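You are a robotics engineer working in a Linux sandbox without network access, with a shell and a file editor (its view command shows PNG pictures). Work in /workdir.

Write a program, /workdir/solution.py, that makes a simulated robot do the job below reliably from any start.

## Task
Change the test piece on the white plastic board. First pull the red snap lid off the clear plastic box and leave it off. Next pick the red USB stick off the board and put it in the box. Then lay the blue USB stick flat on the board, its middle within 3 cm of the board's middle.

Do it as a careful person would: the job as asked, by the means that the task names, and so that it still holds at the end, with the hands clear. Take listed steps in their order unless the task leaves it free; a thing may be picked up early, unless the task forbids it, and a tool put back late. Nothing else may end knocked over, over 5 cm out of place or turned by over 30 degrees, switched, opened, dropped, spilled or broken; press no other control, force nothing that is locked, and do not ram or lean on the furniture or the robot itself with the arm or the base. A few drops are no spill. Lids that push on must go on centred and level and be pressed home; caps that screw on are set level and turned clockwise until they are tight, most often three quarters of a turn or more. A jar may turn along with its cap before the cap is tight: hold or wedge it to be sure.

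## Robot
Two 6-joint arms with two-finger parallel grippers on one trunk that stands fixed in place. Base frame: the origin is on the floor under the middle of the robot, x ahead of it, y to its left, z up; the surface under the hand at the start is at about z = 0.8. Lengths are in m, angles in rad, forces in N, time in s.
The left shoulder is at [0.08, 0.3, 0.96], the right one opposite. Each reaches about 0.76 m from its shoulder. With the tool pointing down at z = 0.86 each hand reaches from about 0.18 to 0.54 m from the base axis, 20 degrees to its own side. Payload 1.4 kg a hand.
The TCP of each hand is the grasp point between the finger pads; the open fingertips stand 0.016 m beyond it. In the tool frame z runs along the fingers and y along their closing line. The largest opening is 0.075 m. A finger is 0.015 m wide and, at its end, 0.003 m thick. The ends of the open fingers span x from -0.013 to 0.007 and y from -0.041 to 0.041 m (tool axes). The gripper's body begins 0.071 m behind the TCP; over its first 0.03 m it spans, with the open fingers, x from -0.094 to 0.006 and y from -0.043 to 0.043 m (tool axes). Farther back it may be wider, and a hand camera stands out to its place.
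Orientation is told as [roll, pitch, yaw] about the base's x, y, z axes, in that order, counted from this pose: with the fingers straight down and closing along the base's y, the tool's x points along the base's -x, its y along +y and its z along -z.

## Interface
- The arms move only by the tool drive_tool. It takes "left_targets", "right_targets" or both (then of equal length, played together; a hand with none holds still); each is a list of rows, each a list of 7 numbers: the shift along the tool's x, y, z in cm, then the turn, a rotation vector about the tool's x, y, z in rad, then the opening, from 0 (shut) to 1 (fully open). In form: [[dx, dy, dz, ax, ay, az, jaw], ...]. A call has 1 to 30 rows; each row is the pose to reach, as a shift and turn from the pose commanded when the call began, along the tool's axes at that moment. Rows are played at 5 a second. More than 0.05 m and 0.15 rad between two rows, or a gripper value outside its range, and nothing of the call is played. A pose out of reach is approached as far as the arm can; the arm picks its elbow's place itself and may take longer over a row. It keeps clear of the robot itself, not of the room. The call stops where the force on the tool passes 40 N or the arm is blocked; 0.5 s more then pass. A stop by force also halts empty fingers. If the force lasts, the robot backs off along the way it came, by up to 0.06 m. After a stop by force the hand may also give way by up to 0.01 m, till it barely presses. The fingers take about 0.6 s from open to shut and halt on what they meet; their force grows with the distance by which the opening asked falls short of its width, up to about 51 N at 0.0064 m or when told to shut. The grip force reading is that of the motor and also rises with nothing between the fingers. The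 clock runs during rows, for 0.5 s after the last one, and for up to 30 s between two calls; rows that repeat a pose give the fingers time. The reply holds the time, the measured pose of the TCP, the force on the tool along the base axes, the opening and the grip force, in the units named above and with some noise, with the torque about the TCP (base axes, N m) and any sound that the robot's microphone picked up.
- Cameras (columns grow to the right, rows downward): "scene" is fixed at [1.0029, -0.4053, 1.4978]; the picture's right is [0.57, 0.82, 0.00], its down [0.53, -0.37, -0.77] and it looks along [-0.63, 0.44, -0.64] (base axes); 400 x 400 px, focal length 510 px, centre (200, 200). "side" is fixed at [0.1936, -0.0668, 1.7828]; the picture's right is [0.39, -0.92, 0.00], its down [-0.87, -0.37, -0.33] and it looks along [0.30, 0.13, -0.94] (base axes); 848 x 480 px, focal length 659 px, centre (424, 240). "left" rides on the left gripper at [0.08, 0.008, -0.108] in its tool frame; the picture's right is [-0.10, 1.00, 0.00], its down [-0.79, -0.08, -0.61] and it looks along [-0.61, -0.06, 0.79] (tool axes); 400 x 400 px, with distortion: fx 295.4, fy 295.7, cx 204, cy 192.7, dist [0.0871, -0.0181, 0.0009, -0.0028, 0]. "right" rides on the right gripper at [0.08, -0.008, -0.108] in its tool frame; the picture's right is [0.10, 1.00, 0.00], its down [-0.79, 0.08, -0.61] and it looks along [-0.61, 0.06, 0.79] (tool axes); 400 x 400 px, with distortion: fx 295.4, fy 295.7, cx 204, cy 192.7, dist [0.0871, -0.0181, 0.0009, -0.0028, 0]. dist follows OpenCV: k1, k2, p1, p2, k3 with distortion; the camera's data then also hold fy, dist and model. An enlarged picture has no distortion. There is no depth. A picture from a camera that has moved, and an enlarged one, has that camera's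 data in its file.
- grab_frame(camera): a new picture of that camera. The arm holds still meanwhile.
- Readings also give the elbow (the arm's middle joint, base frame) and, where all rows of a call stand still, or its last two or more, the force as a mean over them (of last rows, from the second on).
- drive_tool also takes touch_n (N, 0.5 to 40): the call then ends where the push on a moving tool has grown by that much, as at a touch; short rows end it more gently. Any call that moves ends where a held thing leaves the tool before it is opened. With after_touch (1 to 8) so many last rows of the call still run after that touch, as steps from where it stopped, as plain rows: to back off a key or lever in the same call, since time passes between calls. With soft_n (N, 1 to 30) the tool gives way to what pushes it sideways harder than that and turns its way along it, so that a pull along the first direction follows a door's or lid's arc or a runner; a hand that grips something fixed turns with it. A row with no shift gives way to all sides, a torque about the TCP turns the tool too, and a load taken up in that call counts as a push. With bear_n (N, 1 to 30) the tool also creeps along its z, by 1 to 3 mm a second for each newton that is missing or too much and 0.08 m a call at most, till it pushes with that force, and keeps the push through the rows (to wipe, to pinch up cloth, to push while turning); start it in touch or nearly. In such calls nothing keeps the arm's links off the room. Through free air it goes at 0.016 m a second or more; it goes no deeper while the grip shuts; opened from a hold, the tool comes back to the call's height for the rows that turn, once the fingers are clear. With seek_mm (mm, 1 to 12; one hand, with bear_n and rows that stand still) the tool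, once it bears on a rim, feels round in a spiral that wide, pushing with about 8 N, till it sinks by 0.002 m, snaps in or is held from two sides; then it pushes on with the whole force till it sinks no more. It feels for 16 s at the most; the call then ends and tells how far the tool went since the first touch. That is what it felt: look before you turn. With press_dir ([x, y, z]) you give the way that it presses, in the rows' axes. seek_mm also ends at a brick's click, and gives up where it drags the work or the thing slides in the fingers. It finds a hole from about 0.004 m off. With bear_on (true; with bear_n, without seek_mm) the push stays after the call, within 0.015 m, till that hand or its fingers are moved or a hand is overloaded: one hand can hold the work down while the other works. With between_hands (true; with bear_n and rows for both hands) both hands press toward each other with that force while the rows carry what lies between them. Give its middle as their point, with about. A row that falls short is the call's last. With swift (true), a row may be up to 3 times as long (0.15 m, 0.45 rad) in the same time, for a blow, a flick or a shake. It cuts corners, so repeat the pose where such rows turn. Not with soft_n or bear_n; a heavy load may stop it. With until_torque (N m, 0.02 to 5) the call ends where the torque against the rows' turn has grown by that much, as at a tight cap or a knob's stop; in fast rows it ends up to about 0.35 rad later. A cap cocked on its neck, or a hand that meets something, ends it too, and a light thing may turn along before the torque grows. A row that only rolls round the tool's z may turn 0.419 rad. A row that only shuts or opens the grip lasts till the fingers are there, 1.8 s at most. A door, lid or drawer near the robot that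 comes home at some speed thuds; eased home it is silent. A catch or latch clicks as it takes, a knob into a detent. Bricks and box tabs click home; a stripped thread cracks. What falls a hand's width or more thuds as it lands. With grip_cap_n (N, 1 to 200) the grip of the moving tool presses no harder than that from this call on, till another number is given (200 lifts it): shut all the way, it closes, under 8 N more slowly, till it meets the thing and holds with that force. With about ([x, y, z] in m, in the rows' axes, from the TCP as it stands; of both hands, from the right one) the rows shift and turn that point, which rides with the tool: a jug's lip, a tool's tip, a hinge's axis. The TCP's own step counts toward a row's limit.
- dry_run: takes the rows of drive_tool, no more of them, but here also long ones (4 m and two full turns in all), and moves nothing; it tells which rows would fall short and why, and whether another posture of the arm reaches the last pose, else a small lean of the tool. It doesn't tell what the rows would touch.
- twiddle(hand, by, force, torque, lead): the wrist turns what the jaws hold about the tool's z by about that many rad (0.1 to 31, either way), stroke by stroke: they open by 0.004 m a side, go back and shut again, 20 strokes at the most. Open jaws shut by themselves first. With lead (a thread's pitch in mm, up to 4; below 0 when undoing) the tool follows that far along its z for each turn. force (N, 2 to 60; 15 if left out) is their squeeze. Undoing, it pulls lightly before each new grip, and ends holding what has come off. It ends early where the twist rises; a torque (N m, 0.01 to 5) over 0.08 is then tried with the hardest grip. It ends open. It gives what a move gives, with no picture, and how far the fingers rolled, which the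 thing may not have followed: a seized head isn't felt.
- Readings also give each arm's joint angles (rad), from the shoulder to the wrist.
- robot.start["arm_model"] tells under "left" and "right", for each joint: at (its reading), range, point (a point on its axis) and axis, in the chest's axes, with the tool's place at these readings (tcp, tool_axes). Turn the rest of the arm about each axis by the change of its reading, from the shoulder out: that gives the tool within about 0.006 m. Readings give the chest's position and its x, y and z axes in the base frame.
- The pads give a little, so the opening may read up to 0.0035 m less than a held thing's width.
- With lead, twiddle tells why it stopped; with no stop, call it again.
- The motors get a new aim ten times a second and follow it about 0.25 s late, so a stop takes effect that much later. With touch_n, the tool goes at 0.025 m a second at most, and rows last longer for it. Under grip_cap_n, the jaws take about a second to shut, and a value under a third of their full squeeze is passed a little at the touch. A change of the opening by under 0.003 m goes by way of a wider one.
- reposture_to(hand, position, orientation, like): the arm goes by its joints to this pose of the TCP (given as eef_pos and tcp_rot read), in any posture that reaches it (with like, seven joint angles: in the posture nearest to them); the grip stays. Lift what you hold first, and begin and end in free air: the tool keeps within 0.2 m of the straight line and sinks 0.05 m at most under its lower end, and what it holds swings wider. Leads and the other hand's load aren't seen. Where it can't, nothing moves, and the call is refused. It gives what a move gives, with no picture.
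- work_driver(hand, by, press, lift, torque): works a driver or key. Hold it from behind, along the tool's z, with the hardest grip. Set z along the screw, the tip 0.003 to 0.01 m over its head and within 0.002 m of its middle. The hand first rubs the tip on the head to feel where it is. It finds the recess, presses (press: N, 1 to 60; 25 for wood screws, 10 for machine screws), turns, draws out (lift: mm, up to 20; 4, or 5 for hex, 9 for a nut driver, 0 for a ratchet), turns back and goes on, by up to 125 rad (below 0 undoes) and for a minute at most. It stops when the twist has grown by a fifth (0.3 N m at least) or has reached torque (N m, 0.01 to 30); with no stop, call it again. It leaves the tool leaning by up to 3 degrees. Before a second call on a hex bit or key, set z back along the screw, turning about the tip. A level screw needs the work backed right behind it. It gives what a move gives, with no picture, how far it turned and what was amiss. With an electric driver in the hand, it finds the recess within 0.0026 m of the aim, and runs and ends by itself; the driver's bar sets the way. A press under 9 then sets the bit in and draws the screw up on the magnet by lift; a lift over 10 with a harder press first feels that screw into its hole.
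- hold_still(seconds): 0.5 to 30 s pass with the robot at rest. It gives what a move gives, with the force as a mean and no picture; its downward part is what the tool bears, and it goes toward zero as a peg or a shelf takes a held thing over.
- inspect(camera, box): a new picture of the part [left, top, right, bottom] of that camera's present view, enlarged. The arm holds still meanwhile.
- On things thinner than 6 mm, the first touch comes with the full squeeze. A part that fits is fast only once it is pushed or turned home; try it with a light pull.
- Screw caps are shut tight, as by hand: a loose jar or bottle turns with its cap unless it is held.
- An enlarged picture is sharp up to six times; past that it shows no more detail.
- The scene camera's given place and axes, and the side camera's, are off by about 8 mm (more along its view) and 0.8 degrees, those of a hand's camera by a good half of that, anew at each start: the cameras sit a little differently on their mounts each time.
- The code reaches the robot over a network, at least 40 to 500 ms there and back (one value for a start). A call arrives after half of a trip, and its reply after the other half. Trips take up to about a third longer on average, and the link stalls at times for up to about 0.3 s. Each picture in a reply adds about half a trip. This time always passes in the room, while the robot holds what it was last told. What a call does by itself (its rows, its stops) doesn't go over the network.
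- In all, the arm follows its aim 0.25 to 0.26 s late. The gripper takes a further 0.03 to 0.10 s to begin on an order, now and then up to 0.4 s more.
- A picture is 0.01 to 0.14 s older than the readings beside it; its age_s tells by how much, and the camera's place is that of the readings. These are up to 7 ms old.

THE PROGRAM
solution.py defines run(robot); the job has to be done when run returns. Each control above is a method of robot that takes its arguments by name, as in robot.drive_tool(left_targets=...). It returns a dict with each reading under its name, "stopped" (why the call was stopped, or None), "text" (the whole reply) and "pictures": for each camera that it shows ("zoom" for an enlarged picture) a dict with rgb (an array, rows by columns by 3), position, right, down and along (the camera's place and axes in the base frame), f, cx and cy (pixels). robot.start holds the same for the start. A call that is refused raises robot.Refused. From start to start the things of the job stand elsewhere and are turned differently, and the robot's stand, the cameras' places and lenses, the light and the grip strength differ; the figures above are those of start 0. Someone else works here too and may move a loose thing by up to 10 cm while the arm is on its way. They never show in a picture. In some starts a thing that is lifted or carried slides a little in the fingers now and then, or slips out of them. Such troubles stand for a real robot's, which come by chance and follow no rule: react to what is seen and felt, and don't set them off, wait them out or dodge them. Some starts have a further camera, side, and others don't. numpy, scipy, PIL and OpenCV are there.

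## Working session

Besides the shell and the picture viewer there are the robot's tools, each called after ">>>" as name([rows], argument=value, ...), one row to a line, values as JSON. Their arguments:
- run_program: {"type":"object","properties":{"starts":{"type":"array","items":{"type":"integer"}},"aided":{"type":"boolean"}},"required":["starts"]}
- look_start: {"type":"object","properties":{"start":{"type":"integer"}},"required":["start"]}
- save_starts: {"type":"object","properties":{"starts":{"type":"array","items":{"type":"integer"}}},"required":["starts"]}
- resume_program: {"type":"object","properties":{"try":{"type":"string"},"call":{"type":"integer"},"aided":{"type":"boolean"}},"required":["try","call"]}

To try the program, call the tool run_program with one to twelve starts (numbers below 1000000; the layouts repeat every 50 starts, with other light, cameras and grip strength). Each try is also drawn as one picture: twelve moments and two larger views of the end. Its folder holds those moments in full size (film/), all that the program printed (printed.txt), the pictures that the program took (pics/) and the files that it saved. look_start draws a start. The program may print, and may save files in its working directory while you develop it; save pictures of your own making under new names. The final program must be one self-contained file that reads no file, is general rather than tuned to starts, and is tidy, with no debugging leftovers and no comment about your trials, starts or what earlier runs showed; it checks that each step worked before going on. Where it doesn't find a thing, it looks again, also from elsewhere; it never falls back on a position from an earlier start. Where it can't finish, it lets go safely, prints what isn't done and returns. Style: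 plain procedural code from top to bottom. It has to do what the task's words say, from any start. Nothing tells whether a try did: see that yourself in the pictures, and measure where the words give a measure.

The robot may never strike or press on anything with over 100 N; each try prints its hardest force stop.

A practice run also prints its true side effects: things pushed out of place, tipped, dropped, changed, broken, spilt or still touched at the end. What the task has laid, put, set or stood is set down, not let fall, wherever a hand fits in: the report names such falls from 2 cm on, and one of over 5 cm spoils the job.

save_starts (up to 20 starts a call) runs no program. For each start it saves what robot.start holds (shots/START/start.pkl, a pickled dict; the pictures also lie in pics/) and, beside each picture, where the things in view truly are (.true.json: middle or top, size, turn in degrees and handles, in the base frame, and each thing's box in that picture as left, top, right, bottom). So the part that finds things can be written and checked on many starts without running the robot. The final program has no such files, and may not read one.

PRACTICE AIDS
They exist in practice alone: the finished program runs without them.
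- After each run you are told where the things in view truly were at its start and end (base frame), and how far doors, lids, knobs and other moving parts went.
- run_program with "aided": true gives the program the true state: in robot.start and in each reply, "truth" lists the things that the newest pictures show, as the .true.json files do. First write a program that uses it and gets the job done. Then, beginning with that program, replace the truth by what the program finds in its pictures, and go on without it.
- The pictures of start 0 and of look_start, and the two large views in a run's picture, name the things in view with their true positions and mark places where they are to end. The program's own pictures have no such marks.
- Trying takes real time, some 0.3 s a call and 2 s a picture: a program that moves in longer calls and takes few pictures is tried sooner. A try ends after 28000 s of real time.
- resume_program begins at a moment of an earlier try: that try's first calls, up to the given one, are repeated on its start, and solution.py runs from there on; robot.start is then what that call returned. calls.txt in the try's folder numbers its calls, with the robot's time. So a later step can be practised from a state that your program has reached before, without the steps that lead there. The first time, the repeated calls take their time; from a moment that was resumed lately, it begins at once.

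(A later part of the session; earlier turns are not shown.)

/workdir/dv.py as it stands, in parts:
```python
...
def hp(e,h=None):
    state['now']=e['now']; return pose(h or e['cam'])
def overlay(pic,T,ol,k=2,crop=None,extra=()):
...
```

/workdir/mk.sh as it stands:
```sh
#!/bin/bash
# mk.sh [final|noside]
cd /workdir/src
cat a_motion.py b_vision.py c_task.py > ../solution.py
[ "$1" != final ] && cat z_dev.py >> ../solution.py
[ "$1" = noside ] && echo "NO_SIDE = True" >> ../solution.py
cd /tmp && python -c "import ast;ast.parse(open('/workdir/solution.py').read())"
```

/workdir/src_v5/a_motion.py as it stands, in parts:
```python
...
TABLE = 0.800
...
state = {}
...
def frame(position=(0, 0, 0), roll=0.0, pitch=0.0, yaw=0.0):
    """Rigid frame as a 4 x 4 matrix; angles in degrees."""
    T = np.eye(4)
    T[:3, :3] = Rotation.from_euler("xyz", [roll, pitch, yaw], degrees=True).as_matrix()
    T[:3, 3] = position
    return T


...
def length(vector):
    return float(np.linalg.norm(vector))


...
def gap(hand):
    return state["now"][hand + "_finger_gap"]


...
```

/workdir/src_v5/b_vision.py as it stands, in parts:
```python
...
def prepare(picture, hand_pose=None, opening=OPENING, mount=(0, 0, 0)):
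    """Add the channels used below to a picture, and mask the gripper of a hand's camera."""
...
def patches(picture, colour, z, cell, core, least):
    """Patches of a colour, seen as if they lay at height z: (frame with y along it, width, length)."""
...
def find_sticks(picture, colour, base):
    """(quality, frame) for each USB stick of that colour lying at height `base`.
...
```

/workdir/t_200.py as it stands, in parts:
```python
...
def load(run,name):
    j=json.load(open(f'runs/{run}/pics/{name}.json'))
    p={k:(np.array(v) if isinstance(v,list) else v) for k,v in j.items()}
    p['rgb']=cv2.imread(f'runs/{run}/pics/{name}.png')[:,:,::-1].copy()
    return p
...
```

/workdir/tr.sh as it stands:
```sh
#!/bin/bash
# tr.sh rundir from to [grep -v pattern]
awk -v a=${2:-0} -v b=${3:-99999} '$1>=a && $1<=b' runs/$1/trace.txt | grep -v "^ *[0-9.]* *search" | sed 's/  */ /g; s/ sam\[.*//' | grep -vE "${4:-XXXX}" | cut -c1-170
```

```bash
cd /workdir && ./tr.sh 038_start200 690 1250 "sticks|gap|find_open|fallen_boxes|pic " | head -90; cat > t_fp2.py <<'EOF'
from dv import *
ims=[]
for d,i in (('027_start146',20),('027_start139',18),('028_start156',4)):
    e=pickle.load(open(f'runs/{d}/log.pkl','rb'))[i]
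    H=hp(e); m=e['mounts'][e['cam']]; pic=prepare(e['pic'],H,gap(e['cam']),np.median(m,0))
    hits=[(q,T,c) for c in ('red','blue') for q,T in find_sticks(pic,c,TABLE)]
    print(d,e['tag'],[(round(q,2),c,np.round(T[:3,3],3),round(length(T[:3,3]-pic['position']),2)) for q,T,c in hits])
    st=[t['centre'] for t in e['now']['truth'] if t['name']=='usb stick']
    q,T,c=max([h for h in hits if all(np.hypot(*(h[1][:2,3]-c[:2]))>0.06 for c in st)] or hits,key=lambda h:h[0])
    ims.append(overlay(pic,T,edgewise_outline,k=1.5))
cv2.imwrite('v/fp.png',np.hstack(ims))
EOF
python t_fp2.py
```

```text
 698.6 >approach right <0.562 -0.159 0.800 h0 t0> [0.040] 0.030
 714.7 approach = [<0.567 -0.153 0.788 h-0 t3> <0.530 -0.150 0.849 h158 t3>]
 724.5 lower right <0.530 -0.150 0.849 h158 t3> 0.008 0.004 0.000 = -0.005
 731.0 pinch = <0.567 -0.153 0.788 h-0 t3>
 731.0 >stand_box <-0.040 0.000 0.060 h-90 t4> <0.627 -0.153 0.800 h-0 t0>
 733.2 >set_down right <0.587 -0.153 0.860 h-90 t16> 0.030
 762.4 lower right <0.587 -0.153 0.860 h-90 t16> 0.008 0.030 = -0.027
 777.2 set_down = True
 777.2 stand_box = True
 783.0 >pick right red <0.527 -0.148 0.800 h-1 t0>
 786.1 >approach right <0.527 -0.148 0.800 h-1 t0> [0.070 0.025]
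 806.8 approach = [<0.505 -0.159 0.791 h7 t0> <0.505 -0.159 0.808 h99 t22>]
 813.9 lower right <0.505 -0.159 0.808 h99 t22> 0.008 0.030 = 0.005
 819.4 pick = <0.505 -0.159 0.791 h7 t0>
 824.3 >set_down right <0.360 -0.020 0.817 h0 t22> 0.029
 849.4 lower right <0.360 -0.020 0.817 h0 t22> 0.008 0.030 = -0.006
 864.3 set_down = True
 864.3 >put_box_at <0.546 -0.152 0.800 h0 t0>
 864.3 >turn_box_upright
 864.3 >fallen_box
 910.6 fallen_box = [upright <0.613 -0.159 0.800 h-3 t0>]
 910.6 turn_box_upright = True
 910.6 >pinch <0.613 -0.159 0.800 h-3 t0> <-0.040 0.000 0.060 h-90 t4> 0.004 0.000
 918.7 >approach right <0.613 -0.159 0.800 h-3 t0> [0.040] 0.030
 933.7 approach = [<0.629 -0.154 0.785 h0 t6> <0.595 -0.153 0.848 h-68 t13>]
 942.1 lower right <0.595 -0.153 0.848 h-68 t13> 0.008 0.004 0.000 = 0.006
 948.2 pinch = <0.629 -0.154 0.785 h0 t6>
 948.2 >stand_box <-0.040 0.000 0.060 h-90 t4> <0.546 -0.152 0.800 h0 t0>
 950.6 >set_down right <0.506 -0.152 0.860 h-90 t4> 0.030
 972.6 lower right <0.506 -0.152 0.860 h-90 t4> 0.008 0.030 = -0.008
 986.1 set_down = True
 986.1 stand_box = True
 986.1 >turn_box_upright
 986.1 >fallen_box
1029.1 fallen_box = [upright <0.528 -0.154 0.800 h-2 t0>]
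1029.1 turn_box_upright = True
1029.1 put_box_at = True
1038.2 >pick right red <0.364 0.000 0.800 h-89 t0>
1048.4 >approach right <0.364 0.000 0.800 h-89 t0> [0.070 0.025]
1071.6 approach = [<0.362 -0.021 0.789 h-91 t1> <0.362 -0.021 0.806 h-2 t21>]
1079.7 lower right <0.362 -0.021 0.806 h-2 t21> 0.008 0.030 = 0.004
1085.5 pick = <0.362 -0.021 0.789 h-91 t1>
1085.5 >put_in_box right
1085.5 >approach right <0.538 -0.154 0.800 h-1 t0> [0.075] 0.045
1097.7 approach = [<0.542 -0.140 0.791 h0 t3> <0.546 -0.159 0.811 h74 t21>]
1097.7 >set_down right <0.546 -0.159 0.811 h74 t21> 0.029 0.060
1117.5 lower right <0.546 -0.159 0.811 h74 t21> 0.008 0.030 = 0.004
1136.4 set_down = True
1136.4 put_in_box = True
1136.4 carry = True
1142.8 put_red_in_box = True
1142.8 >lay_blue_on_board
1142.8 >pick left blue <0.451 -0.064 0.800 h-0 t0>
1157.8 >approach left <0.451 -0.064 0.800 h-0 t0> [0.070 0.025]
1178.6 approach = [<0.441 -0.072 0.802 h1 t0> <0.442 -0.072 0.819 h-91 t34>]
1186.5 lower left <0.442 -0.072 0.819 h-91 t34> 0.008 0.030 = 0.001
1192.0 pick = <0.441 -0.072 0.802 h1 t0>
1192.0 >lay left <0.569 0.211 0.813 h5 t0>
1196.4 >set_down left <0.569 0.211 0.830 h0 t22> 0.029
1217.3 lower left <0.569 0.211 0.830 h0 t22> 0.008 0.030 = 0.000
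1232.3 set_down = True
1232.3 lay = True
1232.3 carry = True
1237.5 lay_blue_on_board = True
1237.5 >leave_box_in_place
1237.5 leave_box_in_place = True
1237.5 >let_go
027_start146 20_pick/approach [(0.87, 'red', array([ 0.469, -0.315,  0.8  ]), 0.72), (0.89, 'red', array([0.425, 0.209, 0.811]), 0.31), (0.89, 'blue', array([ 0.472, -0.123,  0.797]), 0.56), (0.6, 'blue', array([ 0.535, -0.157,  0.803]), 0.61)]
027_start139 18_pick/approach [(0.88, 'red', array([0.527, 0.189, 0.819]), 0.19), (0.79, 'blue', array([ 0.456, -0.182,  0.802]), 0.51)]
028_start156 4_lift_closed_box/approach [(0.82, 'red', array([0.415, 0.163, 0.795]), 0.54), (0.8, 'blue', array([ 0.346, -0.214,  0.799]), 0.32)]
```

View /workdir/v/fp.png

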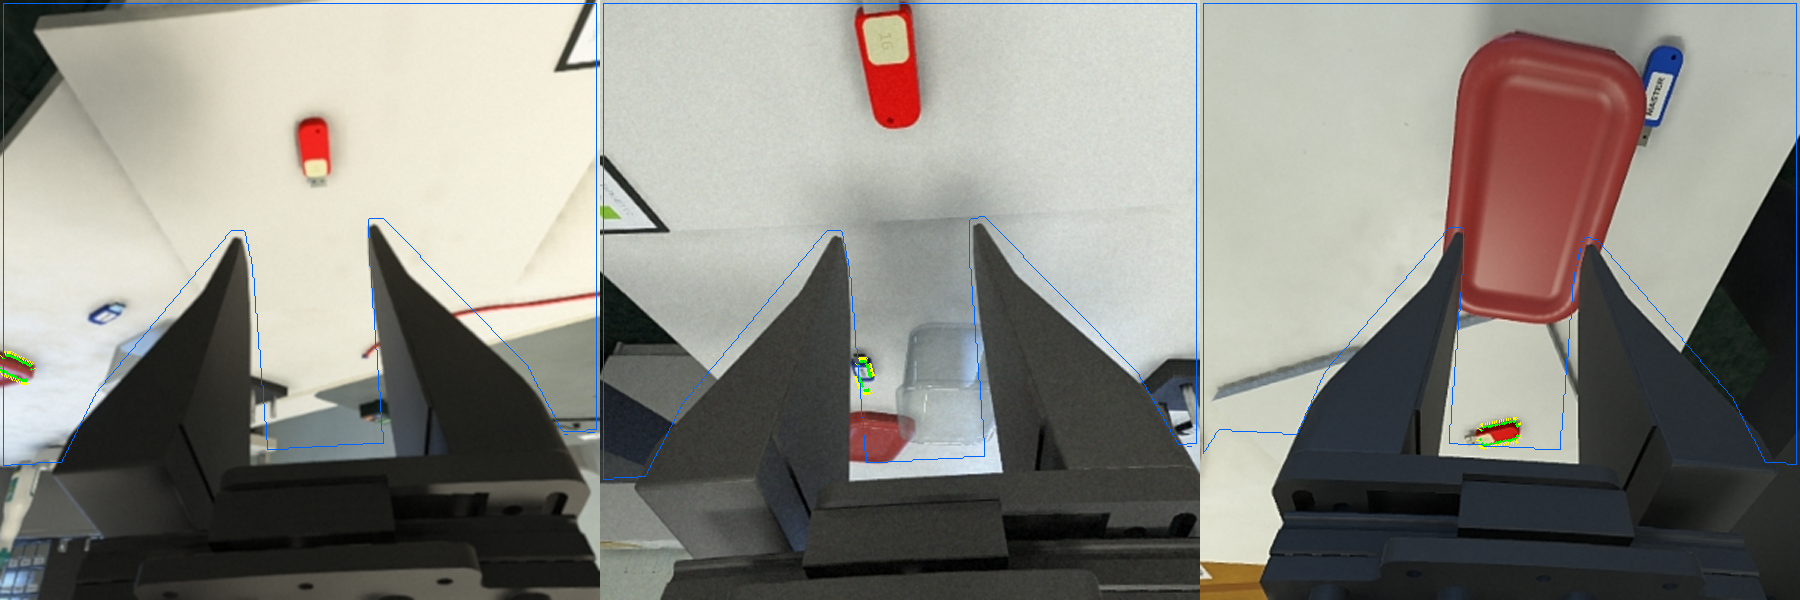

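```bash
cd /workdir && ./mk.sh
```

```text
(no output)
```

>>> run_program(starts=[400,412,435,408,213,214,215,216,217,218,219,220])

```text
start 400: the program ran to its end; ended at 598 s after 410 calls; force stops 0; side effects: none; picture: runs/039_start400/film.png
truly, at the start (base frame, m): sample box middle [0.55, -0.152, 0.83], turned -90.0 degrees; usb stick middle [0.494, 0.176, 0.817], turned -175.0 degrees; usb stick middle [0.443, -0.061, 0.804], turned -90.0 degrees; white plastic board middle [0.561, 0.212, 0.806], turned -175.0 degrees; camera target plate middle [0.414, 0.337, 0.813], turned -176.0 degrees; lid middle [0.55, -0.152, 0.859], turned -90.0 degrees; usb stick middle [0.74, -0.332, 0.804], turned -94.0 degrees; dowel pin middle [0.764, -0.261, 0.829], turned -90.0 degrees; dowel pin middle [0.764, -0.209, 0.829], turned -90.0 degrees; usb stick middle [0.745, -0.437, 0.804], turned -87.0 degrees; pin stand middle [0.79, -0.235, 0.809], turned -90.0 degrees; usb stick middle [0.795, -0.337, 0.804], turned -85.0 degrees; dowel pin middle [0.816, -0.261, 0.829], turned -90.0 degrees; red test lead middle [0.795, 0.194, 0.803]; usb stick middle [0.8, -0.432, 0.804], turned -96.0 degrees; dowel pin middle [0.816, -0.209, 0.829], turned -90.0 degrees
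truly, at the end (base frame, m): sample box middle [0.523, -0.155, 0.83], turned -92.0 degrees; usb stick middle [0.531, -0.143, 0.808], turned -93.0 degrees; usb stick middle [0.557, 0.206, 0.817], turned 149.0 degrees; white plastic board middle [0.561, 0.212, 0.806], turned -175.0 degrees; lid middle [0.413, -0.43, 0.813], turned -106.0 degrees; camera target plate middle [0.414, 0.338, 0.813], turned -176.0 degrees
86.8 ['open_box', 'pull_lid'] None heard: pop
Done.
time 583.6 calls 410 pics 52 {'left': array([-10.,   3.,   6.]), 'right': array([ 2., -4., -6.])}

start 412: the program ran to its end; ended at 559 s after 398 calls; force stops 0; side effects: none; picture: runs/039_start412/film.png
truly, at the start (base frame, m): sample box middle [0.592, -0.17, 0.83], turned -90.0 degrees; usb stick middle [0.454, 0.199, 0.817], turned 91.0 degrees; usb stick middle [0.409, -0.256, 0.804], turned -90.0 degrees; white plastic board middle [0.486, 0.13, 0.806], turned 91.0 degrees; camera target plate middle [0.62, 0.269, 0.813], turned 91.0 degrees; lid middle [0.592, -0.17, 0.859], turned -90.0 degrees; dowel pin middle [0.764, -0.211, 0.829], turned -90.0 degrees; usb stick middle [0.782, -0.35, 0.804], turned -94.0 degrees; dowel pin middle [0.764, -0.159, 0.829], turned -90.0 degrees; red test lead middle [0.795, 0.244, 0.803]; pin stand middle [0.79, -0.185, 0.809], turned -90.0 degrees; usb stick middle [0.787, -0.455, 0.804], turned -87.0 degrees; dowel pin middle [0.816, -0.211, 0.829], turned -90.0 degrees; dowel pin middle [0.816, -0.159, 0.829], turned -90.0 degrees
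truly, at the end (base frame, m): sample box middle [0.573, -0.171, 0.83], turned -90.0 degrees; usb stick middle [0.583, -0.182, 0.808], turned -102.0 degrees; usb stick middle [0.487, 0.126, 0.817], turned 90.0 degrees; white plastic board middle [0.486, 0.13, 0.806], turned 92.0 degrees; lid middle [0.409, -0.448, 0.813], turned -110.0 degrees
75.0 ['open_box', 'pull_lid'] None heard: pop
Done.
time 543.1 calls 398 pics 50 {'left': array([-7.,  2.,  3.]), 'right': array([ 1.,  1., -1.])}

start 435: the program ran to its end; ended at 1367 s after 686 calls; force stops 0; side effects: usb stick blue was dropped, not set down; usb stick was let fall 8 cm into its place; picture: runs/039_start435/film.png
truly, at the start (base frame, m): sample box middle [0.55, -0.078, 0.83], turned -90.0 degrees; usb stick middle [0.452, 0.248, 0.817], turned -167.0 degrees; usb stick middle [0.466, -0.049, 0.804], turned -90.0 degrees; white plastic board middle [0.513, 0.293, 0.806], turned -167.0 degrees; camera target plate middle [0.35, 0.397, 0.813], turned -168.0 degrees; lid middle [0.55, -0.078, 0.859], turned -90.0 degrees; usb stick middle [0.74, -0.258, 0.804], turned -94.0 degrees; usb stick middle [0.745, -0.363, 0.804], turned -87.0 degrees; dowel pin middle [0.764, -0.161, 0.829], turned -90.0 degrees; red test lead middle [0.795, 0.294, 0.803]; usb stick middle [0.795, -0.263, 0.804], turned -85.0 degrees; usb stick middle [0.8, -0.358, 0.804], turned -96.0 degrees; dowel pin middle [0.764, -0.109, 0.829], turned -90.0 degrees; pin stand middle [0.79, -0.135, 0.809], turned -90.0 degrees; dowel pin middle [0.816, -0.161, 0.829], turned -90.0 degrees
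truly, at the end (base frame, m): sample box middle [0.557, -0.076, 0.83], turned -92.0 degrees; usb stick middle [0.568, -0.093, 0.808], turned -93.0 degrees; usb stick middle [0.544, 0.061, 0.81], turned 36.0 degrees; white plastic board middle [0.513, 0.293, 0.806], turned -167.0 degrees; camera target plate middle [0.35, 0.397, 0.813], turned -168.0 degrees; lid middle [0.444, -0.242, 0.813], turned -130.0 degrees
71.5 ['open_box', 'pull_lid'] None heard: pop
76.5 ['travel', 'follow'] stopped in row 16 (right hand)
76.5 LOST right 0.011 ['lay_lid_aside', 'travel', 'follow'] <0.395 -0.287 0.938 h31 t4>
381.1 ['travel', 'follow'] stopped in row 10 (left hand):
381.1 LOST left 0.0184 ['lay', 'travel', 'follow'] <0.528 0.118 0.916 h-63 t28>
Not done: lay the blue stick on the board; leave the box in its place
time 1366.6 calls 686 pics 170 {'left': array([ 4., -3.,  0.]), 'right': array([ 7.,  1., -0.])}

start 408: the program ran to its end; ended at 440 s after 336 calls; force stops 0; side effects: none; picture: runs/039_start408/film.png
truly, at the start (base frame, m): sample box middle [0.55, -0.069, 0.83], turned -90.0 degrees; usb stick middle [0.492, 0.191, 0.817], turned -118.0 degrees; usb stick middle [0.32, -0.008, 0.804], turned -90.0 degrees; white plastic board middle [0.498, 0.267, 0.806], turned -118.0 degrees; camera target plate middle [0.313, 0.211, 0.813], turned -119.0 degrees; lid middle [0.55, -0.069, 0.859], turned -90.0 degrees; usb stick middle [0.74, -0.249, 0.804], turned -94.0 degrees; usb stick middle [0.745, -0.354, 0.804], turned -87.0 degrees; dowel pin middle [0.764, -0.161, 0.829], turned -90.0 degrees; red test lead middle [0.795, 0.294, 0.803]; usb stick middle [0.795, -0.254, 0.804], turned -85.0 degrees; usb stick middle [0.8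, -0.349, 0.804], turned -96.0 degrees; dowel pin middle [0.764, -0.109, 0.829], turned -90.0 degrees; pin stand middle [0.79, -0.135, 0.809], turned -90.0 degrees; dowel pin middle [0.816, -0.161, 0.829], turned -90.0 degrees
truly, at the end (base frame, m): sample box middle [0.529, -0.072, 0.83], turned -92.0 degrees; usb stick middle [0.54, -0.066, 0.808], turned -92.0 degrees; usb stick middle [0.504, 0.276, 0.817], turned -92.0 degrees; white plastic board middle [0.498, 0.267, 0.806], turned -118.0 degrees; lid middle [0.428, -0.336, 0.813], turned -112.0 degrees; camera target plate middle [0.313, 0.211, 0.813], turned -119.0 degrees
74.4 ['open_box', 'pull_lid'] None heard: pop
Done.
time 423.8 calls 336 pics 43 {'left': array([3., 1., 2.]), 'right': array([-2.,  2.,  4.])}

start 213: the program ran to its end; ended at 536 s after 323 calls; force stops 0; side effects: none; picture: runs/039_start213/film.png
truly, at the start (base frame, m): sample box middle [0.392, -0.17, 0.83], turned -90.0 degrees; usb stick middle [0.491, 0.151, 0.817], turned -15.0 degrees; usb stick middle [0.285, -0.253, 0.804], turned -90.0 degrees; white plastic board middle [0.416, 0.14, 0.806], turned -15.0 degrees; lid middle [0.392, -0.17, 0.859], turned -90.0 degrees; usb stick middle [0.582, -0.35, 0.804], turned -94.0 degrees; usb stick middle [0.637, -0.355, 0.804], turned -85.0 degrees; dowel pin middle [0.664, -0.211, 0.829], turned -90.0 degrees; usb stick middle [0.642, -0.45, 0.804], turned -96.0 degrees; camera target plate middle [0.511, -0.028, 0.813], turned -16.0 degrees; dowel pin middle [0.664, -0.159, 0.829], turned -90.0 degrees; usb stick middle [0.692, -0.35, 0.804], turned -102.0 degrees; red test lead middle [0.695, 0.244, 0.803]; pin stand middle [0.69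, -0.185, 0.809], turned -90.0 degrees; dowel pin middle [0.716, -0.211, 0.829], turned -90.0 degrees; dowel pin middle [0.716, -0.159, 0.829], turned -90.0 degrees
truly, at the end (base frame, m): sample box middle [0.392, -0.164, 0.83], turned -88.0 degrees; usb stick middle [0.404, -0.147, 0.808], turned -85.0 degrees; usb stick middle [0.423, 0.151, 0.817], turned -120.0 degrees; white plastic board middle [0.416, 0.14, 0.806], turned -15.0 degrees; lid middle [0.411, -0.428, 0.813], turned -108.0 degrees; usb stick middle [0.587, -0.455, 0.804], turned -87.0 degrees; usb stick middle [0.582, -0.35, 0.804], turned -94.0 degrees; usb stick middle [0.642, -0.45, 0.804], turned -96.0 degrees; bench scale tare button middle [0.639, -0.705, 0.819], slid to -0.0 (shut 0.0, open 0.002)
truly, parts that move: bench scale tare button slides from 0 (shut) to 2 (open) mm: -0 at the start, -0 to -0 on the way, -0 at the end
81.8 ['open_box', 'pull_lid'] None heard: pop
153.3 ['travel', 'follow'] stopped in row 13 (right hand)
153.3 LOST right 0.0068 ['stand_box', 'travel', 'follow'] <0.355 -0.164 0.926 h-71 t5>
Done.
time 522.1 calls 323 pics 48 {'left': array([ 2., -2., -4.]), 'right': array([ 0., -3.,  5.])}

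start 214: the program ran to its end; ended at 439 s after 341 calls; force stops 0; side effects: none; picture: runs/039_start214/film.png
truly, at the start (base frame, m): sample box middle [0.55, -0.117, 0.83], turned -90.0 degrees; usb stick middle [0.403, 0.169, 0.817], turned 178.0 degrees; usb stick middle [0.353, -0.119, 0.804], turned -90.0 degrees; white plastic board middle [0.474, 0.197, 0.806], turned 178.0 degrees; camera target plate middle [0.342, 0.339, 0.813], turned 177.0 degrees; lid middle [0.55, -0.117, 0.859], turned -90.0 degrees; red test lead middle [0.795, 0.244, 0.803]; pin stand middle [0.79, -0.185, 0.809], turned -90.0 degrees
truly, at the end (base frame, m): sample box middle [0.528, -0.117, 0.83], turned -92.0 degrees; usb stick middle [0.524, -0.104, 0.808], turned -92.0 degrees; usb stick middle [0.479, 0.2, 0.817], turned -93.0 degrees; white plastic board middle [0.474, 0.197, 0.806], turned 178.0 degrees; lid middle [0.434, -0.39, 0.813], turned -107.0 degrees; camera target plate middle [0.342, 0.339, 0.813], turned 177.0 degrees
77.6 ['open_box', 'pull_lid'] None heard: pop
Done.
time 422.4 calls 341 pics 44 {'left': array([ 1.,  0., -7.]), 'right': array([-4., -4.,  2.])}

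start 215: the program ran to its end; ended at 551 s after 403 calls; force stops 0; side effects: none; picture: runs/039_start215/film.png
truly, at the start (base frame, m): sample box middle [0.5, -0.266, 0.83], turned -90.0 degrees; usb stick middle [0.52, 0.03, 0.817], turned -84.0 degrees; usb stick middle [0.356, -0.357, 0.804], turned -90.0 degrees; white plastic board middle [0.482, 0.096, 0.806], turned -84.0 degrees; lid middle [0.5, -0.266, 0.859], turned -90.0 degrees; camera target plate middle [0.36, -0.054, 0.813], turned -84.0 degrees; dowel pin middle [0.714, -0.261, 0.829], turned -90.0 degrees; dowel pin middle [0.714, -0.209, 0.829], turned -90.0 degrees; usb stick middle [0.69, -0.446, 0.804], turned -94.0 degrees; pin stand middle [0.74, -0.235, 0.809], turned -90.0 degrees; red test lead middle [0.745, 0.194, 0.803]; dowel pin middle [0.766, -0.261, 0.829], turned -90.0 degrees; dowel pin middle [0.766, -0.209, 0.829], turned -90.0 degrees; usb stick middle [0.745, -0.451, 0.804], turned -85.0 degrees; usb stick middle [0.695, -0.551, 0.804], turned -87.0 degrees; usb stick middle [0.8, -0.446, 0.804], turned -102.0 degrees
truly, at the end (base frame, m): sample box middle [0.504, -0.268, 0.83], turned -90.0 degrees; usb stick middle [0.506, -0.274, 0.808], turned 90.0 degrees; usb stick middle [0.479, 0.107, 0.817], turned -89.0 degrees; white plastic board middle [0.482, 0.096, 0.806], turned -83.0 degrees; lid middle [0.43, -0.51, 0.813], turned -111.0 degrees
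78.1 ['open_box', 'pull_lid'] None heard: pop
Done.
time 536.2 calls 403 pics 48 {'left': array([-8., -2.,  4.]), 'right': array([-6.,  6.,  7.])}

start 216: the program ran to its end; ended at 819 s after 522 calls; force stops 0; side effects: none; picture: runs/039_start216/film.png
truly, at the start (base frame, m): sample box middle [0.518, -0.17, 0.83], turned -90.0 degrees; usb stick middle [0.468, 0.105, 0.817], turned -164.0 degrees; usb stick middle [0.436, -0.19, 0.804], turned -90.0 degrees; white plastic board middle [0.527, 0.153, 0.806], turned -164.0 degrees; camera target plate middle [0.359, 0.249, 0.813], turned -165.0 degrees; lid middle [0.518, -0.17, 0.859], turned -90.0 degrees; usb stick middle [0.708, -0.35, 0.804], turned -94.0 degrees; usb stick middle [0.713, -0.455, 0.804], turned -87.0 degrees; usb stick middle [0.763, -0.355, 0.804], turned -85.0 degrees; dowel pin middle [0.764, -0.211, 0.829], turned -90.0 degrees; dowel pin middle [0.764, -0.159, 0.829], turned -90.0 degrees; usb stick middle [0.768, -0.45, 0.804], turned -96.0 degrees; pin stand middle [0.79, -0.185, 0.809], turned -90.0 degrees; red test lead middle [0.795, 0.244, 0.803]; usb stick middle [0.818, -0.35, 0.804], turned -102.0 degrees; dowel pin middle [0.816, -0.211, 0.829], turned -90.0 degrees
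truly, at the end (base frame, m): sample box middle [0.517, -0.172, 0.83], turned -90.0 degrees; usb stick middle [0.515, -0.161, 0.808], turned -92.0 degrees; usb stick middle [0.516, 0.146, 0.817], turned 89.0 degrees; white plastic board middle [0.527, 0.153, 0.806], turned -164.0 degrees; lid middle [0.423, -0.453, 0.813], turned -115.0 degrees; camera target plate middle [0.359, 0.249, 0.813], turned -165.0 degrees
100.2 ['open_box', 'pull_lid'] None heard: pop
Done.
time 805.0 calls 522 pics 64 {'left': array([ 1., -6.,  7.]), 'right': array([ 0.,  2., -6.])}

start 217: the program ran to its end; ended at 470 s after 335 calls; force stops 0; side effects: none; picture: runs/039_start217/film.png
truly, at the start (base frame, m): sample box middle [0.448, -0.12, 0.83], turned -90.0 degrees; usb stick middle [0.53, 0.251, 0.817], turned -25.0 degrees; usb stick middle [0.31, -0.163, 0.804], turned -90.0 degrees; white plastic board middle [0.454, 0.253, 0.806], turned -25.0 degrees; lid middle [0.448, -0.12, 0.859], turned -90.0 degrees; usb stick middle [0.638, -0.3, 0.804], turned -94.0 degrees; camera target plate middle [0.519, 0.071, 0.813], turned -26.0 degrees; usb stick middle [0.643, -0.405, 0.804], turned -87.0 degrees; usb stick middle [0.693, -0.305, 0.804], turned -85.0 degrees; usb stick middle [0.698, -0.4, 0.804], turned -96.0 degrees; dowel pin middle [0.714, -0.161, 0.829], turned -90.0 degrees; red test lead middle [0.745, 0.294, 0.803]; usb stick middle [0.748, -0.3, 0.804], turned -102.0 degrees; dowel pin middle [0.714, -0.109, 0.829], turned -90.0 degrees; pin stand middle [0.74, -0.135, 0.809], turned -90.0 degrees; dowel pin middle [0.766, -0.161, 0.829], turned -90.0 degrees
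truly, at the end (base frame, m): sample box middle [0.459, -0.12, 0.83], turned -89.0 degrees; usb stick middle [0.459, -0.132, 0.808], turned 92.0 degrees; usb stick middle [0.453, 0.257, 0.817], turned -92.0 degrees; white plastic board middle [0.454, 0.253, 0.806], turned -25.0 degrees; lid middle [0.405, -0.392, 0.813], turned -112.0 degrees; usb stick middle [0.643, -0.405, 0.804], turned -87.0 degrees
75.7 ['open_box', 'pull_lid'] None heard: pop
Done.
time 454.6 calls 335 pics 40 {'left': array([-1., -2.,  2.]), 'right': array([-2., -1.,  5.])}

start 218: the program ran to its end; ended at 584 s after 396 calls; force stops 0; side effects: none; picture: runs/039_start218/film.png
truly, at the start (base frame, m): sample box middle [0.5, -0.273, 0.83], turned -90.0 degrees; usb stick middle [0.472, 0.006, 0.817], turned -60.0 degrees; usb stick middle [0.333, -0.317, 0.804], turned -90.0 degrees; white plastic board middle [0.411, 0.051, 0.806], turned -59.0 degrees; lid middle [0.5, -0.273, 0.859], turned -90.0 degrees; camera target plate middle [0.361, -0.136, 0.813], turned -60.0 degrees; dowel pin middle [0.714, -0.261, 0.829], turned -90.0 degrees; dowel pin middle [0.714, -0.209, 0.829], turned -90.0 degrees; usb stick middle [0.69, -0.453, 0.804], turned -94.0 degrees; pin stand middle [0.74, -0.235, 0.809], turned -90.0 degrees; red test lead middle [0.745, 0.194, 0.803]; dowel pin middle [0.766, -0.261, 0.829], turned -90.0 degrees; dowel pin middle [0.766, -0.209, 0.829], turned -90.0 degrees; usb stick middle [0.745, -0.458, 0.804], turned -85.0 degrees; usb stick middle [0.695, -0.558, 0.804], turned -87.0 degrees; usb stick middle [0.8, -0.453, 0.804], turned -102.0 degrees
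truly, at the end (base frame, m): sample box middle [0.498, -0.283, 0.83], turned -90.0 degrees; usb stick middle [0.496, -0.292, 0.808], turned 90.0 degrees; usb stick middle [0.408, 0.048, 0.817], turned 90.0 degrees; white plastic board middle [0.411, 0.051, 0.806], turned -60.0 degrees; lid middle [0.413, -0.551, 0.813], turned -108.0 degrees
80.5 ['open_box', 'pull_lid'] None heard: pop
Done.
time 569.4 calls 396 pics 47 {'left': array([ 3.,  7., -9.]), 'right': array([-1.,  3.,  1.])}

start 219: the program ran to its end; ended at 652 s after 477 calls; force stops 0; side effects: none; picture: runs/039_start219/film.png
truly, at the start (base frame, m): sample box middle [0.55, -0.205, 0.83], turned -90.0 degrees; usb stick middle [0.54, 0.076, 0.817], turned -75.0 degrees; usb stick middle [0.449, -0.151, 0.804], turned -90.0 degrees; white plastic board middle [0.493, 0.136, 0.806], turned -75.0 degrees; lid middle [0.55, -0.205, 0.859], turned -90.0 degrees; camera target plate middle [0.395, -0.031, 0.813], turned -76.0 degrees; usb stick middle [0.74, -0.385, 0.804], turned -94.0 degrees; dowel pin middle [0.764, -0.211, 0.829], turned -90.0 degrees; dowel pin middle [0.764, -0.159, 0.829], turned -90.0 degrees; usb stick middle [0.745, -0.49, 0.804], turned -87.0 degrees; red test lead middle [0.795, 0.244, 0.803]; usb stick middle [0.795, -0.39, 0.804], turned -85.0 degrees; pin stand middle [0.79, -0.185, 0.809], turned -90.0 degrees; dowel pin middle [0.816, -0.211, 0.829], turned -90.0 degrees; dowel pin middle [0.816, -0.159, 0.829], turned -90.0 degrees; usb stick middle [0.8, -0.485, 0.804], turned -96.0 degrees
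truly, at the end (base frame, m): sample box middle [0.539, -0.206, 0.83], turned -100.0 degrees; usb stick middle [0.553, -0.211, 0.808], turned 76.0 degrees; usb stick middle [0.496, 0.139, 0.817], turned 86.0 degrees; white plastic board middle [0.493, 0.136, 0.806], turned -75.0 degrees; lid middle [0.429, -0.469, 0.813], turned -109.0 degrees
81.5 ['open_box', 'pull_lid'] None heard: pop
Done.
time 638.5 calls 477 pics 54 {'left': array([-0.,  3.,  2.]), 'right': array([-5., -4.,  5.])}

start 220: the program ran to its end; ended at 577 s after 409 calls; force stops 0; side effects: none; picture: runs/039_start220/film.png
truly, at the start (base frame, m): sample box middle [0.55, -0.114, 0.83], turned -90.0 degrees; usb stick middle [0.413, 0.171, 0.817], turned -158.0 degrees; usb stick middle [0.343, -0.181, 0.804], turned -90.0 degrees; white plastic board middle [0.467, 0.225, 0.806], turned -158.0 degrees; camera target plate middle [0.29, 0.303, 0.813], turned -159.0 degrees; lid middle [0.55, -0.114, 0.859], turned -90.0 degrees; usb stick middle [0.74, -0.294, 0.804], turned -94.0 degrees; dowel pin middle [0.764, -0.211, 0.829], turned -90.0 degrees; dowel pin middle [0.764, -0.159, 0.829], turned -90.0 degrees; usb stick middle [0.795, -0.299, 0.804], turned -85.0 degrees; red test lead middle [0.795, 0.244, 0.803]; pin stand middle [0.79, -0.185, 0.809], turned -90.0 degrees; dowel pin middle [0.816, -0.211, 0.829], turned -90.0 degrees; dowel pin middle [0.816, -0.159, 0.829], turned -90.0 degrees
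truly, at the end (base frame, m): sample box middle [0.537, -0.121, 0.83], turned -96.0 degrees; usb stick middle [0.553, -0.11, 0.808], turned -95.0 degrees; usb stick middle [0.468, 0.234, 0.817], turned 92.0 degrees; white plastic board middle [0.467, 0.225, 0.806], turned -158.0 degrees; lid middle [0.421, -0.39, 0.813], turned -110.0 degrees; camera target plate middle [0.29, 0.303, 0.813], turned -159.0 degrees
80.7 ['open_box', 'pull_lid'] None heard: pop
Done.
time 561.2 calls 409 pics 55 {'left': array([-8.,  3.,  3.]), 'right': array([ 0.,  0., -6.])}
```

```bash
cd /workdir && ./tr.sh 039_start435 370 760 "find_open|fallen_boxes|find_board|box_as_stood" | head -150
```

```text
 373.4 lower left <0.473 -0.071 0.818 h-76 t35> 0.008 0.030 = 0.003
 375.0 gap left 0.0184 call 273 <0.473 -0.071 0.822 h-75 t35> ['pick', 'set_jaw']
 378.5 pick = <0.473 -0.071 0.801 h-1 t1>
 378.5 >lay left <0.508 0.288 0.813 h12 t0>
 381.1 !! 276 ['lay', 'travel', 'follow'] stopped in row 10 (left hand): the held thing left the tool; the commanded pose is now the measured one
 381.1 gap left 0.0 call 276 <0.528 0.118 0.916 h-63 t28> ['travel', 'follow']
 381.1 >set_down left <0.508 0.288 0.830 h-60 t22> 0.029
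 382.5 gap left 0.029 call 277 <0.528 0.117 0.916 h-62 t28> ['set_down', 'set_jaw']
 389.5 set_down = False
 389.5 lay = False
 389.5 carry = False
 394.8 pic 41 side call 288 
 394.8 pic 42 scene call 289 
 394.8 sticks pic blue = [[0.850 <0.542 0.059 0.800 h-54 t0>]]
 394.8 sticks pic blue = [[0.790 <0.531 0.061 0.800 h130 t0>] [0.750 <0.531 0.061 0.800 h130 t0>]]
 394.8 room_beside blue <0.542 0.059 0.800 h-54 t0> [pic pic] = 0.058
 394.8 >carry blue <0.542 0.059 0.800 h-54 t0> [..] [pic pic]
 394.8 >pick left blue <0.542 0.059 0.800 h-54 t0>
 406.2 gap left 0.04 call 290 <0.271 0.549 0.986 h-10 t4> ['pick', 'set_jaw']
 406.2 >approach left <0.542 0.059 0.800 h-54 t0> [0.070 0.025]
 412.4 pic 43 left call 292 <0.422 0.015 0.946 h23 t34>
 412.4 sticks pic blue = [[0.500 <0.574 0.069 0.803 h-55 t0>] [0.500 <0.574 0.069 0.802 h-55 t0>]]
 419.1 pic 44 left call 295 <0.573 0.070 0.889 h20 t34>
 419.1 sticks pic blue = [[0.669 <0.578 0.072 0.779 h-56 t1>] [0.669 <0.578 0.072 0.779 h-56 t1>]]
 423.2 pic 45 left call 297 <0.578 0.072 0.822 h14 t35>
 423.2 sticks pic blue = []
 431.6 pic 46 left call 301 <0.457 0.035 0.925 h13 t34>
 431.6 sticks pic blue = [[0.457 <0.577 0.067 0.801 h108 t0>] [0.457 <0.578 0.067 0.800 h108 t0>]]
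 437.3 pic 47 left call 304 <0.577 0.067 0.887 h4 t34>
 437.3 sticks pic blue = [[0.449 <0.548 0.063 0.807 h-54 t1>] [0.449 <0.548 0.063 0.807 h-55 t1>]]
 443.6 pic 48 left call 307 <0.452 0.060 0.935 h6 t32>
 443.6 sticks pic blue = [[0.587 <0.579 0.061 0.799 h121 t0>] [0.587 <0.578 0.062 0.800 h122 t0>]]
 449.6 pic 49 left call 310 <0.579 0.063 0.886 h17 t34>
 449.6 sticks pic blue = [[0.602 <0.576 0.072 0.780 h-55 t1>] [0.602 <0.576 0.072 0.780 h-55 t1>]]
 453.5 pic 50 left call 312 <0.577 0.072 0.822 h17 t34>
 453.5 sticks pic blue = []
 461.8 pic 51 left call 316 <0.456 0.034 0.926 h15 t34>
 461.8 sticks pic blue = [[0.391 <0.582 0.068 0.797 h109 t0>] [0.478 <0.573 0.069 0.803 h-56 t1>]]
 467.9 pic 52 left call 319 <0.572 0.069 0.890 h19 t34>
 467.9 sticks pic blue = [[0.669 <0.579 0.072 0.778 h-55 t2>] [0.692 <0.579 0.072 0.778 h-55 t2>]]
 472.9 pic 53 left call 322 <0.580 0.072 0.822 h14 t34>
 472.9 sticks pic blue = []
 479.2 carry = False
 485.4 pic 54 side call 326 
 485.4 pic 55 scene call 327 
 485.4 sticks pic blue = [[0.850 <0.542 0.059 0.800 h-53 t0>]]
 485.4 sticks pic blue = [[0.850 <0.533 0.062 0.800 h130 t0>]]
 485.4 room_beside blue <0.542 0.059 0.800 h-53 t0> [pic pic] = 0.058
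 485.4 >carry blue <0.542 0.059 0.800 h-53 t0> [..] [pic pic]
 485.4 >pick left blue <0.542 0.059 0.800 h-53 t0>
 496.0 >approach left <0.542 0.059 0.800 h-53 t0> [0.070 0.025]
 502.4 pic 56 left call 330 <0.450 0.024 0.975 h18 t22>
 502.4 sticks pic blue = [[0.590 <0.576 0.064 0.785 h124 t1>] [0.590 <0.577 0.065 0.784 h124 t1>]]
 509.1 pic 57 left call 333 <0.577 0.065 0.872 h23 t36>
 509.1 sticks pic blue = [[0.785 <0.555 0.068 0.797 h125 t0>] [0.785 <0.555 0.068 0.797 h125 t0>]]
 514.6 pic 58 left call 337 <0.557 0.066 0.844 h32 t34>
 514.6 sticks pic blue = []
 521.6 pic 59 left call 341 <0.450 -0.004 0.947 h32 t35>
 521.6 sticks pic blue = [[0.810 <0.570 0.068 0.793 h123 t0>]]
 527.4 pic 60 left call 344 <0.571 0.068 0.880 h25 t36>
 527.4 sticks pic blue = [[0.739 <0.553 0.066 0.799 h125 t0>] [0.739 <0.553 0.066 0.799 h125 t0>]]
 532.5 pic 61 left call 348 <0.553 0.065 0.840 h34 t34>
 532.5 sticks pic blue = []
 540.0 pic 62 left call 352 <0.449 -0.007 0.944 h35 t34>
 540.0 sticks pic blue = [[0.830 <0.572 0.070 0.793 h124 t0>]]
 546.9 pic 63 left call 356 <0.574 0.069 0.877 h26 t36>
 546.9 sticks pic blue = [[0.762 <0.554 0.067 0.799 h125 t0>] [0.762 <0.554 0.067 0.799 h125 t0>]]
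 552.0 pic 64 left call 360 <0.553 0.066 0.838 h35 t34>
 552.0 sticks pic blue = []
 558.6 pic 65 left call 364 <0.450 -0.008 0.941 h35 t34>
 558.6 sticks pic blue = [[0.810 <0.573 0.070 0.792 h125 t0>]]
 565.4 pic 66 left call 367 <0.573 0.070 0.879 h27 t35>
 565.4 sticks pic blue = [[0.716 <0.554 0.066 0.799 h125 t0>] [0.739 <0.554 0.066 0.799 h125 t0>]]
 570.9 pic 67 left call 371 <0.554 0.066 0.839 h35 t34>
 570.9 sticks pic blue = []
 575.3 carry = False
 582.3 pic 68 side call 376 
 582.3 pic 69 scene call 377 
 582.3 sticks pic blue = [[0.850 <0.542 0.059 0.800 h-54 t0>]]
 582.3 sticks pic blue = [[0.810 <0.533 0.062 0.800 h130 t0>]]
 594.6 pic 70 left call 379 <0.297 0.177 1.034 h-54 t4>
 594.6 sticks pic blue = [[0.469 <0.582 0.047 0.802 h-143 t0>] [0.533 <0.581 0.050 0.805 h-133 t0>]]
 604.7 pic 71 right call 382 <0.303 -0.179 1.028 h51 t3>
 604.7 sticks pic blue = [[0.462 <0.559 0.046 0.803 h-55 t0>] [0.601 <0.555 0.052 0.804 h-46 t0>]]
 614.1 pic 72 left call 385 <0.399 0.362 1.023 h-141 t11>
 614.1 sticks pic blue = []
 623.5 pic 73 right call 388 <0.399 -0.361 1.024 h139 t11>
 623.5 sticks pic blue = []
 630.8 pic 74 left call 391 <0.363 0.382 1.025 h10 t6>
 630.8 sticks pic blue = []
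 637.3 pic 75 right call 394 <0.362 -0.382 1.025 h-4 t5>
 637.3 sticks pic blue = []
 645.3 pic 76 left call 397 <0.420 0.142 1.035 h-25 t16>
 645.3 sticks pic blue = [[0.783 <0.566 0.054 0.798 h121 t0>] [0.761 <0.566 0.054 0.798 h121 t0>]]
 655.7 pic 77 right call 400 <0.416 -0.142 1.032 h24 t15>
 655.7 sticks pic blue = [[0.690 <0.559 0.052 0.788 h128 t0>] [0.670 <0.556 0.050 0.791 h128 t0>]]
 661.8 room_beside blue <0.542 0.059 0.800 h-54 t0> [pic pic] = 0.058
 661.8 >carry blue <0.542 0.059 0.800 h-54 t0> [..] [pic pic]
 661.8 >pick left blue <0.542 0.059 0.800 h-54 t0>
 663.8 >approach left <0.542 0.059 0.800 h-54 t0> [0.070 0.025]
 670.3 pic 78 left call 404 <0.429 -0.011 0.946 h27 t35>
 670.3 sticks pic blue = [[0.810 <0.574 0.070 0.792 h123 t0>]]
 676.3 pic 79 left call 407 <0.575 0.069 0.880 h24 t36>
 676.3 sticks pic blue = [[0.693 <0.554 0.067 0.799 h-55 t0>] [0.693 <0.554 0.067 0.798 h-55 t0>]]
 681.4 pic 80 left call 411 <0.553 0.067 0.834 h36 t34>
 681.4 sticks pic blue = []
 688.5 pic 81 left call 415 <0.453 -0.007 0.949 h31 t34>
 688.5 sticks pic blue = [[0.830 <0.570 0.069 0.793 h124 t0>]]
 694.1 pic 82 left call 418 <0.571 0.068 0.880 h27 t36>
 694.1 sticks pic blue = [[0.739 <0.554 0.066 0.799 h125 t0>] [0.762 <0.554 0.067 0.798 h125 t0>]]
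 698.6 pic 83 left call 422 <0.554 0.067 0.838 h35 t34>
 698.6 sticks pic blue = []
 705.1 pic 84 left call 426 <0.450 -0.007 0.945 h34 t34>
 705.1 sticks pic blue = [[0.830 <0.566 0.066 0.796 h125 t0>]]
 710.7 pic 85 left call 429 <0.567 0.066 0.882 h26 t36>
 710.7 sticks pic blue = [[0.785 <0.554 0.067 0.799 h125 t0>] [0.785 <0.554 0.067 0.798 h125 t0>]]
 713.8 pic 86 left call 431 <0.555 0.067 0.842 h34 t34>
 713.8 sticks pic blue = []
 721.4 pic 87 left call 435 <0.450 -0.008 0.947 h33 t34>
 721.4 sticks pic blue = [[0.830 <0.571 0.070 0.792 h124 t0>]]
 727.8 pic 88 left call 439 <0.572 0.070 0.879 h25 t35>
 727.8 sticks pic blue = [[0.762 <0.554 0.066 0.799 h125 t0>] [0.762 <0.554 0.066 0.799 h125 t0>]]
 731.4 pic 89 left call 441 <0.553 0.067 0.840 h35 t33>
 731.4 sticks pic blue = []
 736.5 carry = False
 743.5 pic 90 side call 446 
 743.5 pic 91 scene call 447 
 743.5 sticks pic blue = [[0.850 <0.542 0.059 0.800 h-54 t0>]]
 743.5 sticks pic blue = [[0.830 <0.533 0.062 0.800 h130 t0>]]
 754.4 pic 92 left call 449 <0.298 0.177 1.033 h-53 t4>
 754.4 sticks pic blue = [[0.519 <0.582 0.051 0.805 h-130 t0>] [0.538 <0.582 0.051 0.805 h-129 t0>]]
```

View /workdir/runs/039_start435/film.png

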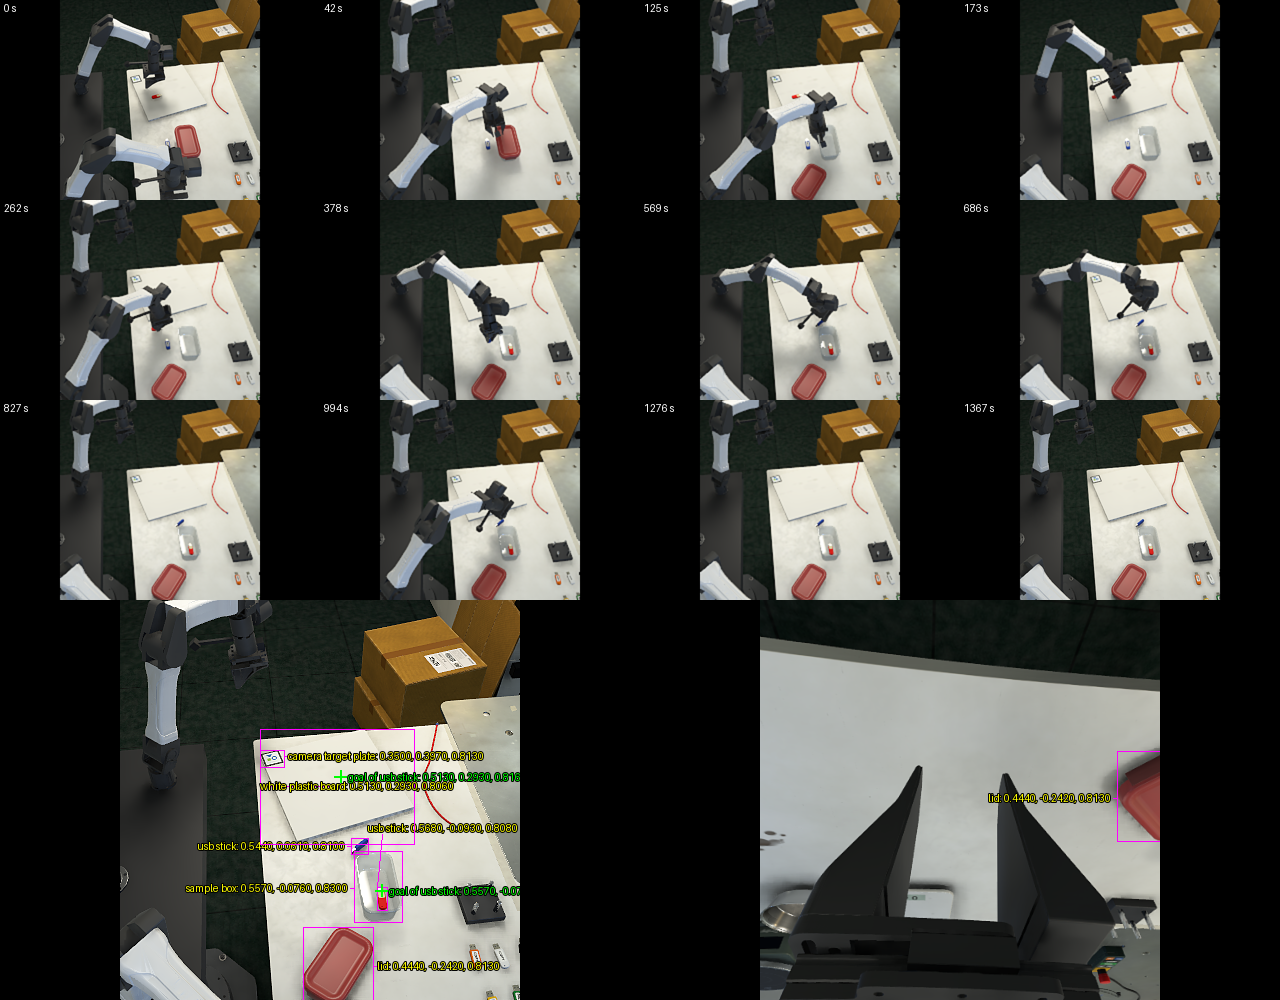

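```bash
cd /workdir && cat > t_435.py <<'EOF'
from dv import *
L=pickle.load(open('runs/039_start435/log.pkl','rb'))
state['board']=frame((0.513,0.293,0.813),yaw=13)
ims=[]
for i in (43,44,45,56,57,58):
    e=L[i]
    H=hp(e); m=e['mounts'][e['cam']]; pic=prepare(e['pic'],H,gap(e['cam']),np.median(m,0))
    print(i,[(np.round(p[:2,3],3),round(w,3),round(l,3)) for least in (0.35,0.15) for p,w,l in patches(pic,'blue',TABLE+0.005,0.001,0.014,least) if abs(p[1,3]-0.06)<0.05])
    hits=find_sticks(pic,'blue',TABLE)
    im=overlay(pic,max(hits,key=lambda h:h[0])[1] if hits else frame((0.554,0.066,0.8),yaw=125),edgewise_outline,k=1.5,crop=(50,0,350,260))
    ims.append(im)
cv2.imwrite('v/a.png',np.vstack([np.hstack(ims[:3]),np.hstack(ims[3:])]))
EOF
python t_435.py
```

```text
43 [(array([0.574, 0.063]), 0.013, 0.068), (array([0.842, 0.091]), 0.001, 0.005), (array([0.574, 0.064]), 0.017, 0.071), (array([0.845, 0.091]), 0.004, 0.023)]
44 [(array([0.567, 0.07 ]), 0.011, 0.043), (array([0.567, 0.071]), 0.014, 0.045)]
45 [(array([0.57 , 0.067]), 0.018, 0.085), (array([0.569, 0.069]), 0.022, 0.087)]
56 [(array([0.567, 0.062]), 0.012, 0.056), (array([0.834, 0.088]), 0.003, 0.007), (array([0.567, 0.062]), 0.014, 0.059), (array([0.833, 0.088]), 0.005, 0.017)]
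57 [(array([0.561, 0.073]), 0.01, 0.056), (array([0.834, 0.099]), 0.007, 0.019), (array([0.562, 0.073]), 0.011, 0.057), (array([0.835, 0.099]), 0.009, 0.029)]
58 [(array([0.566, 0.071]), 0.011, 0.077), (array([0.853, 0.097]), 0.004, 0.027), (array([0.566, 0.071]), 0.012, 0.08), (array([0.856, 0.096]), 0.005, 0.035)]
```

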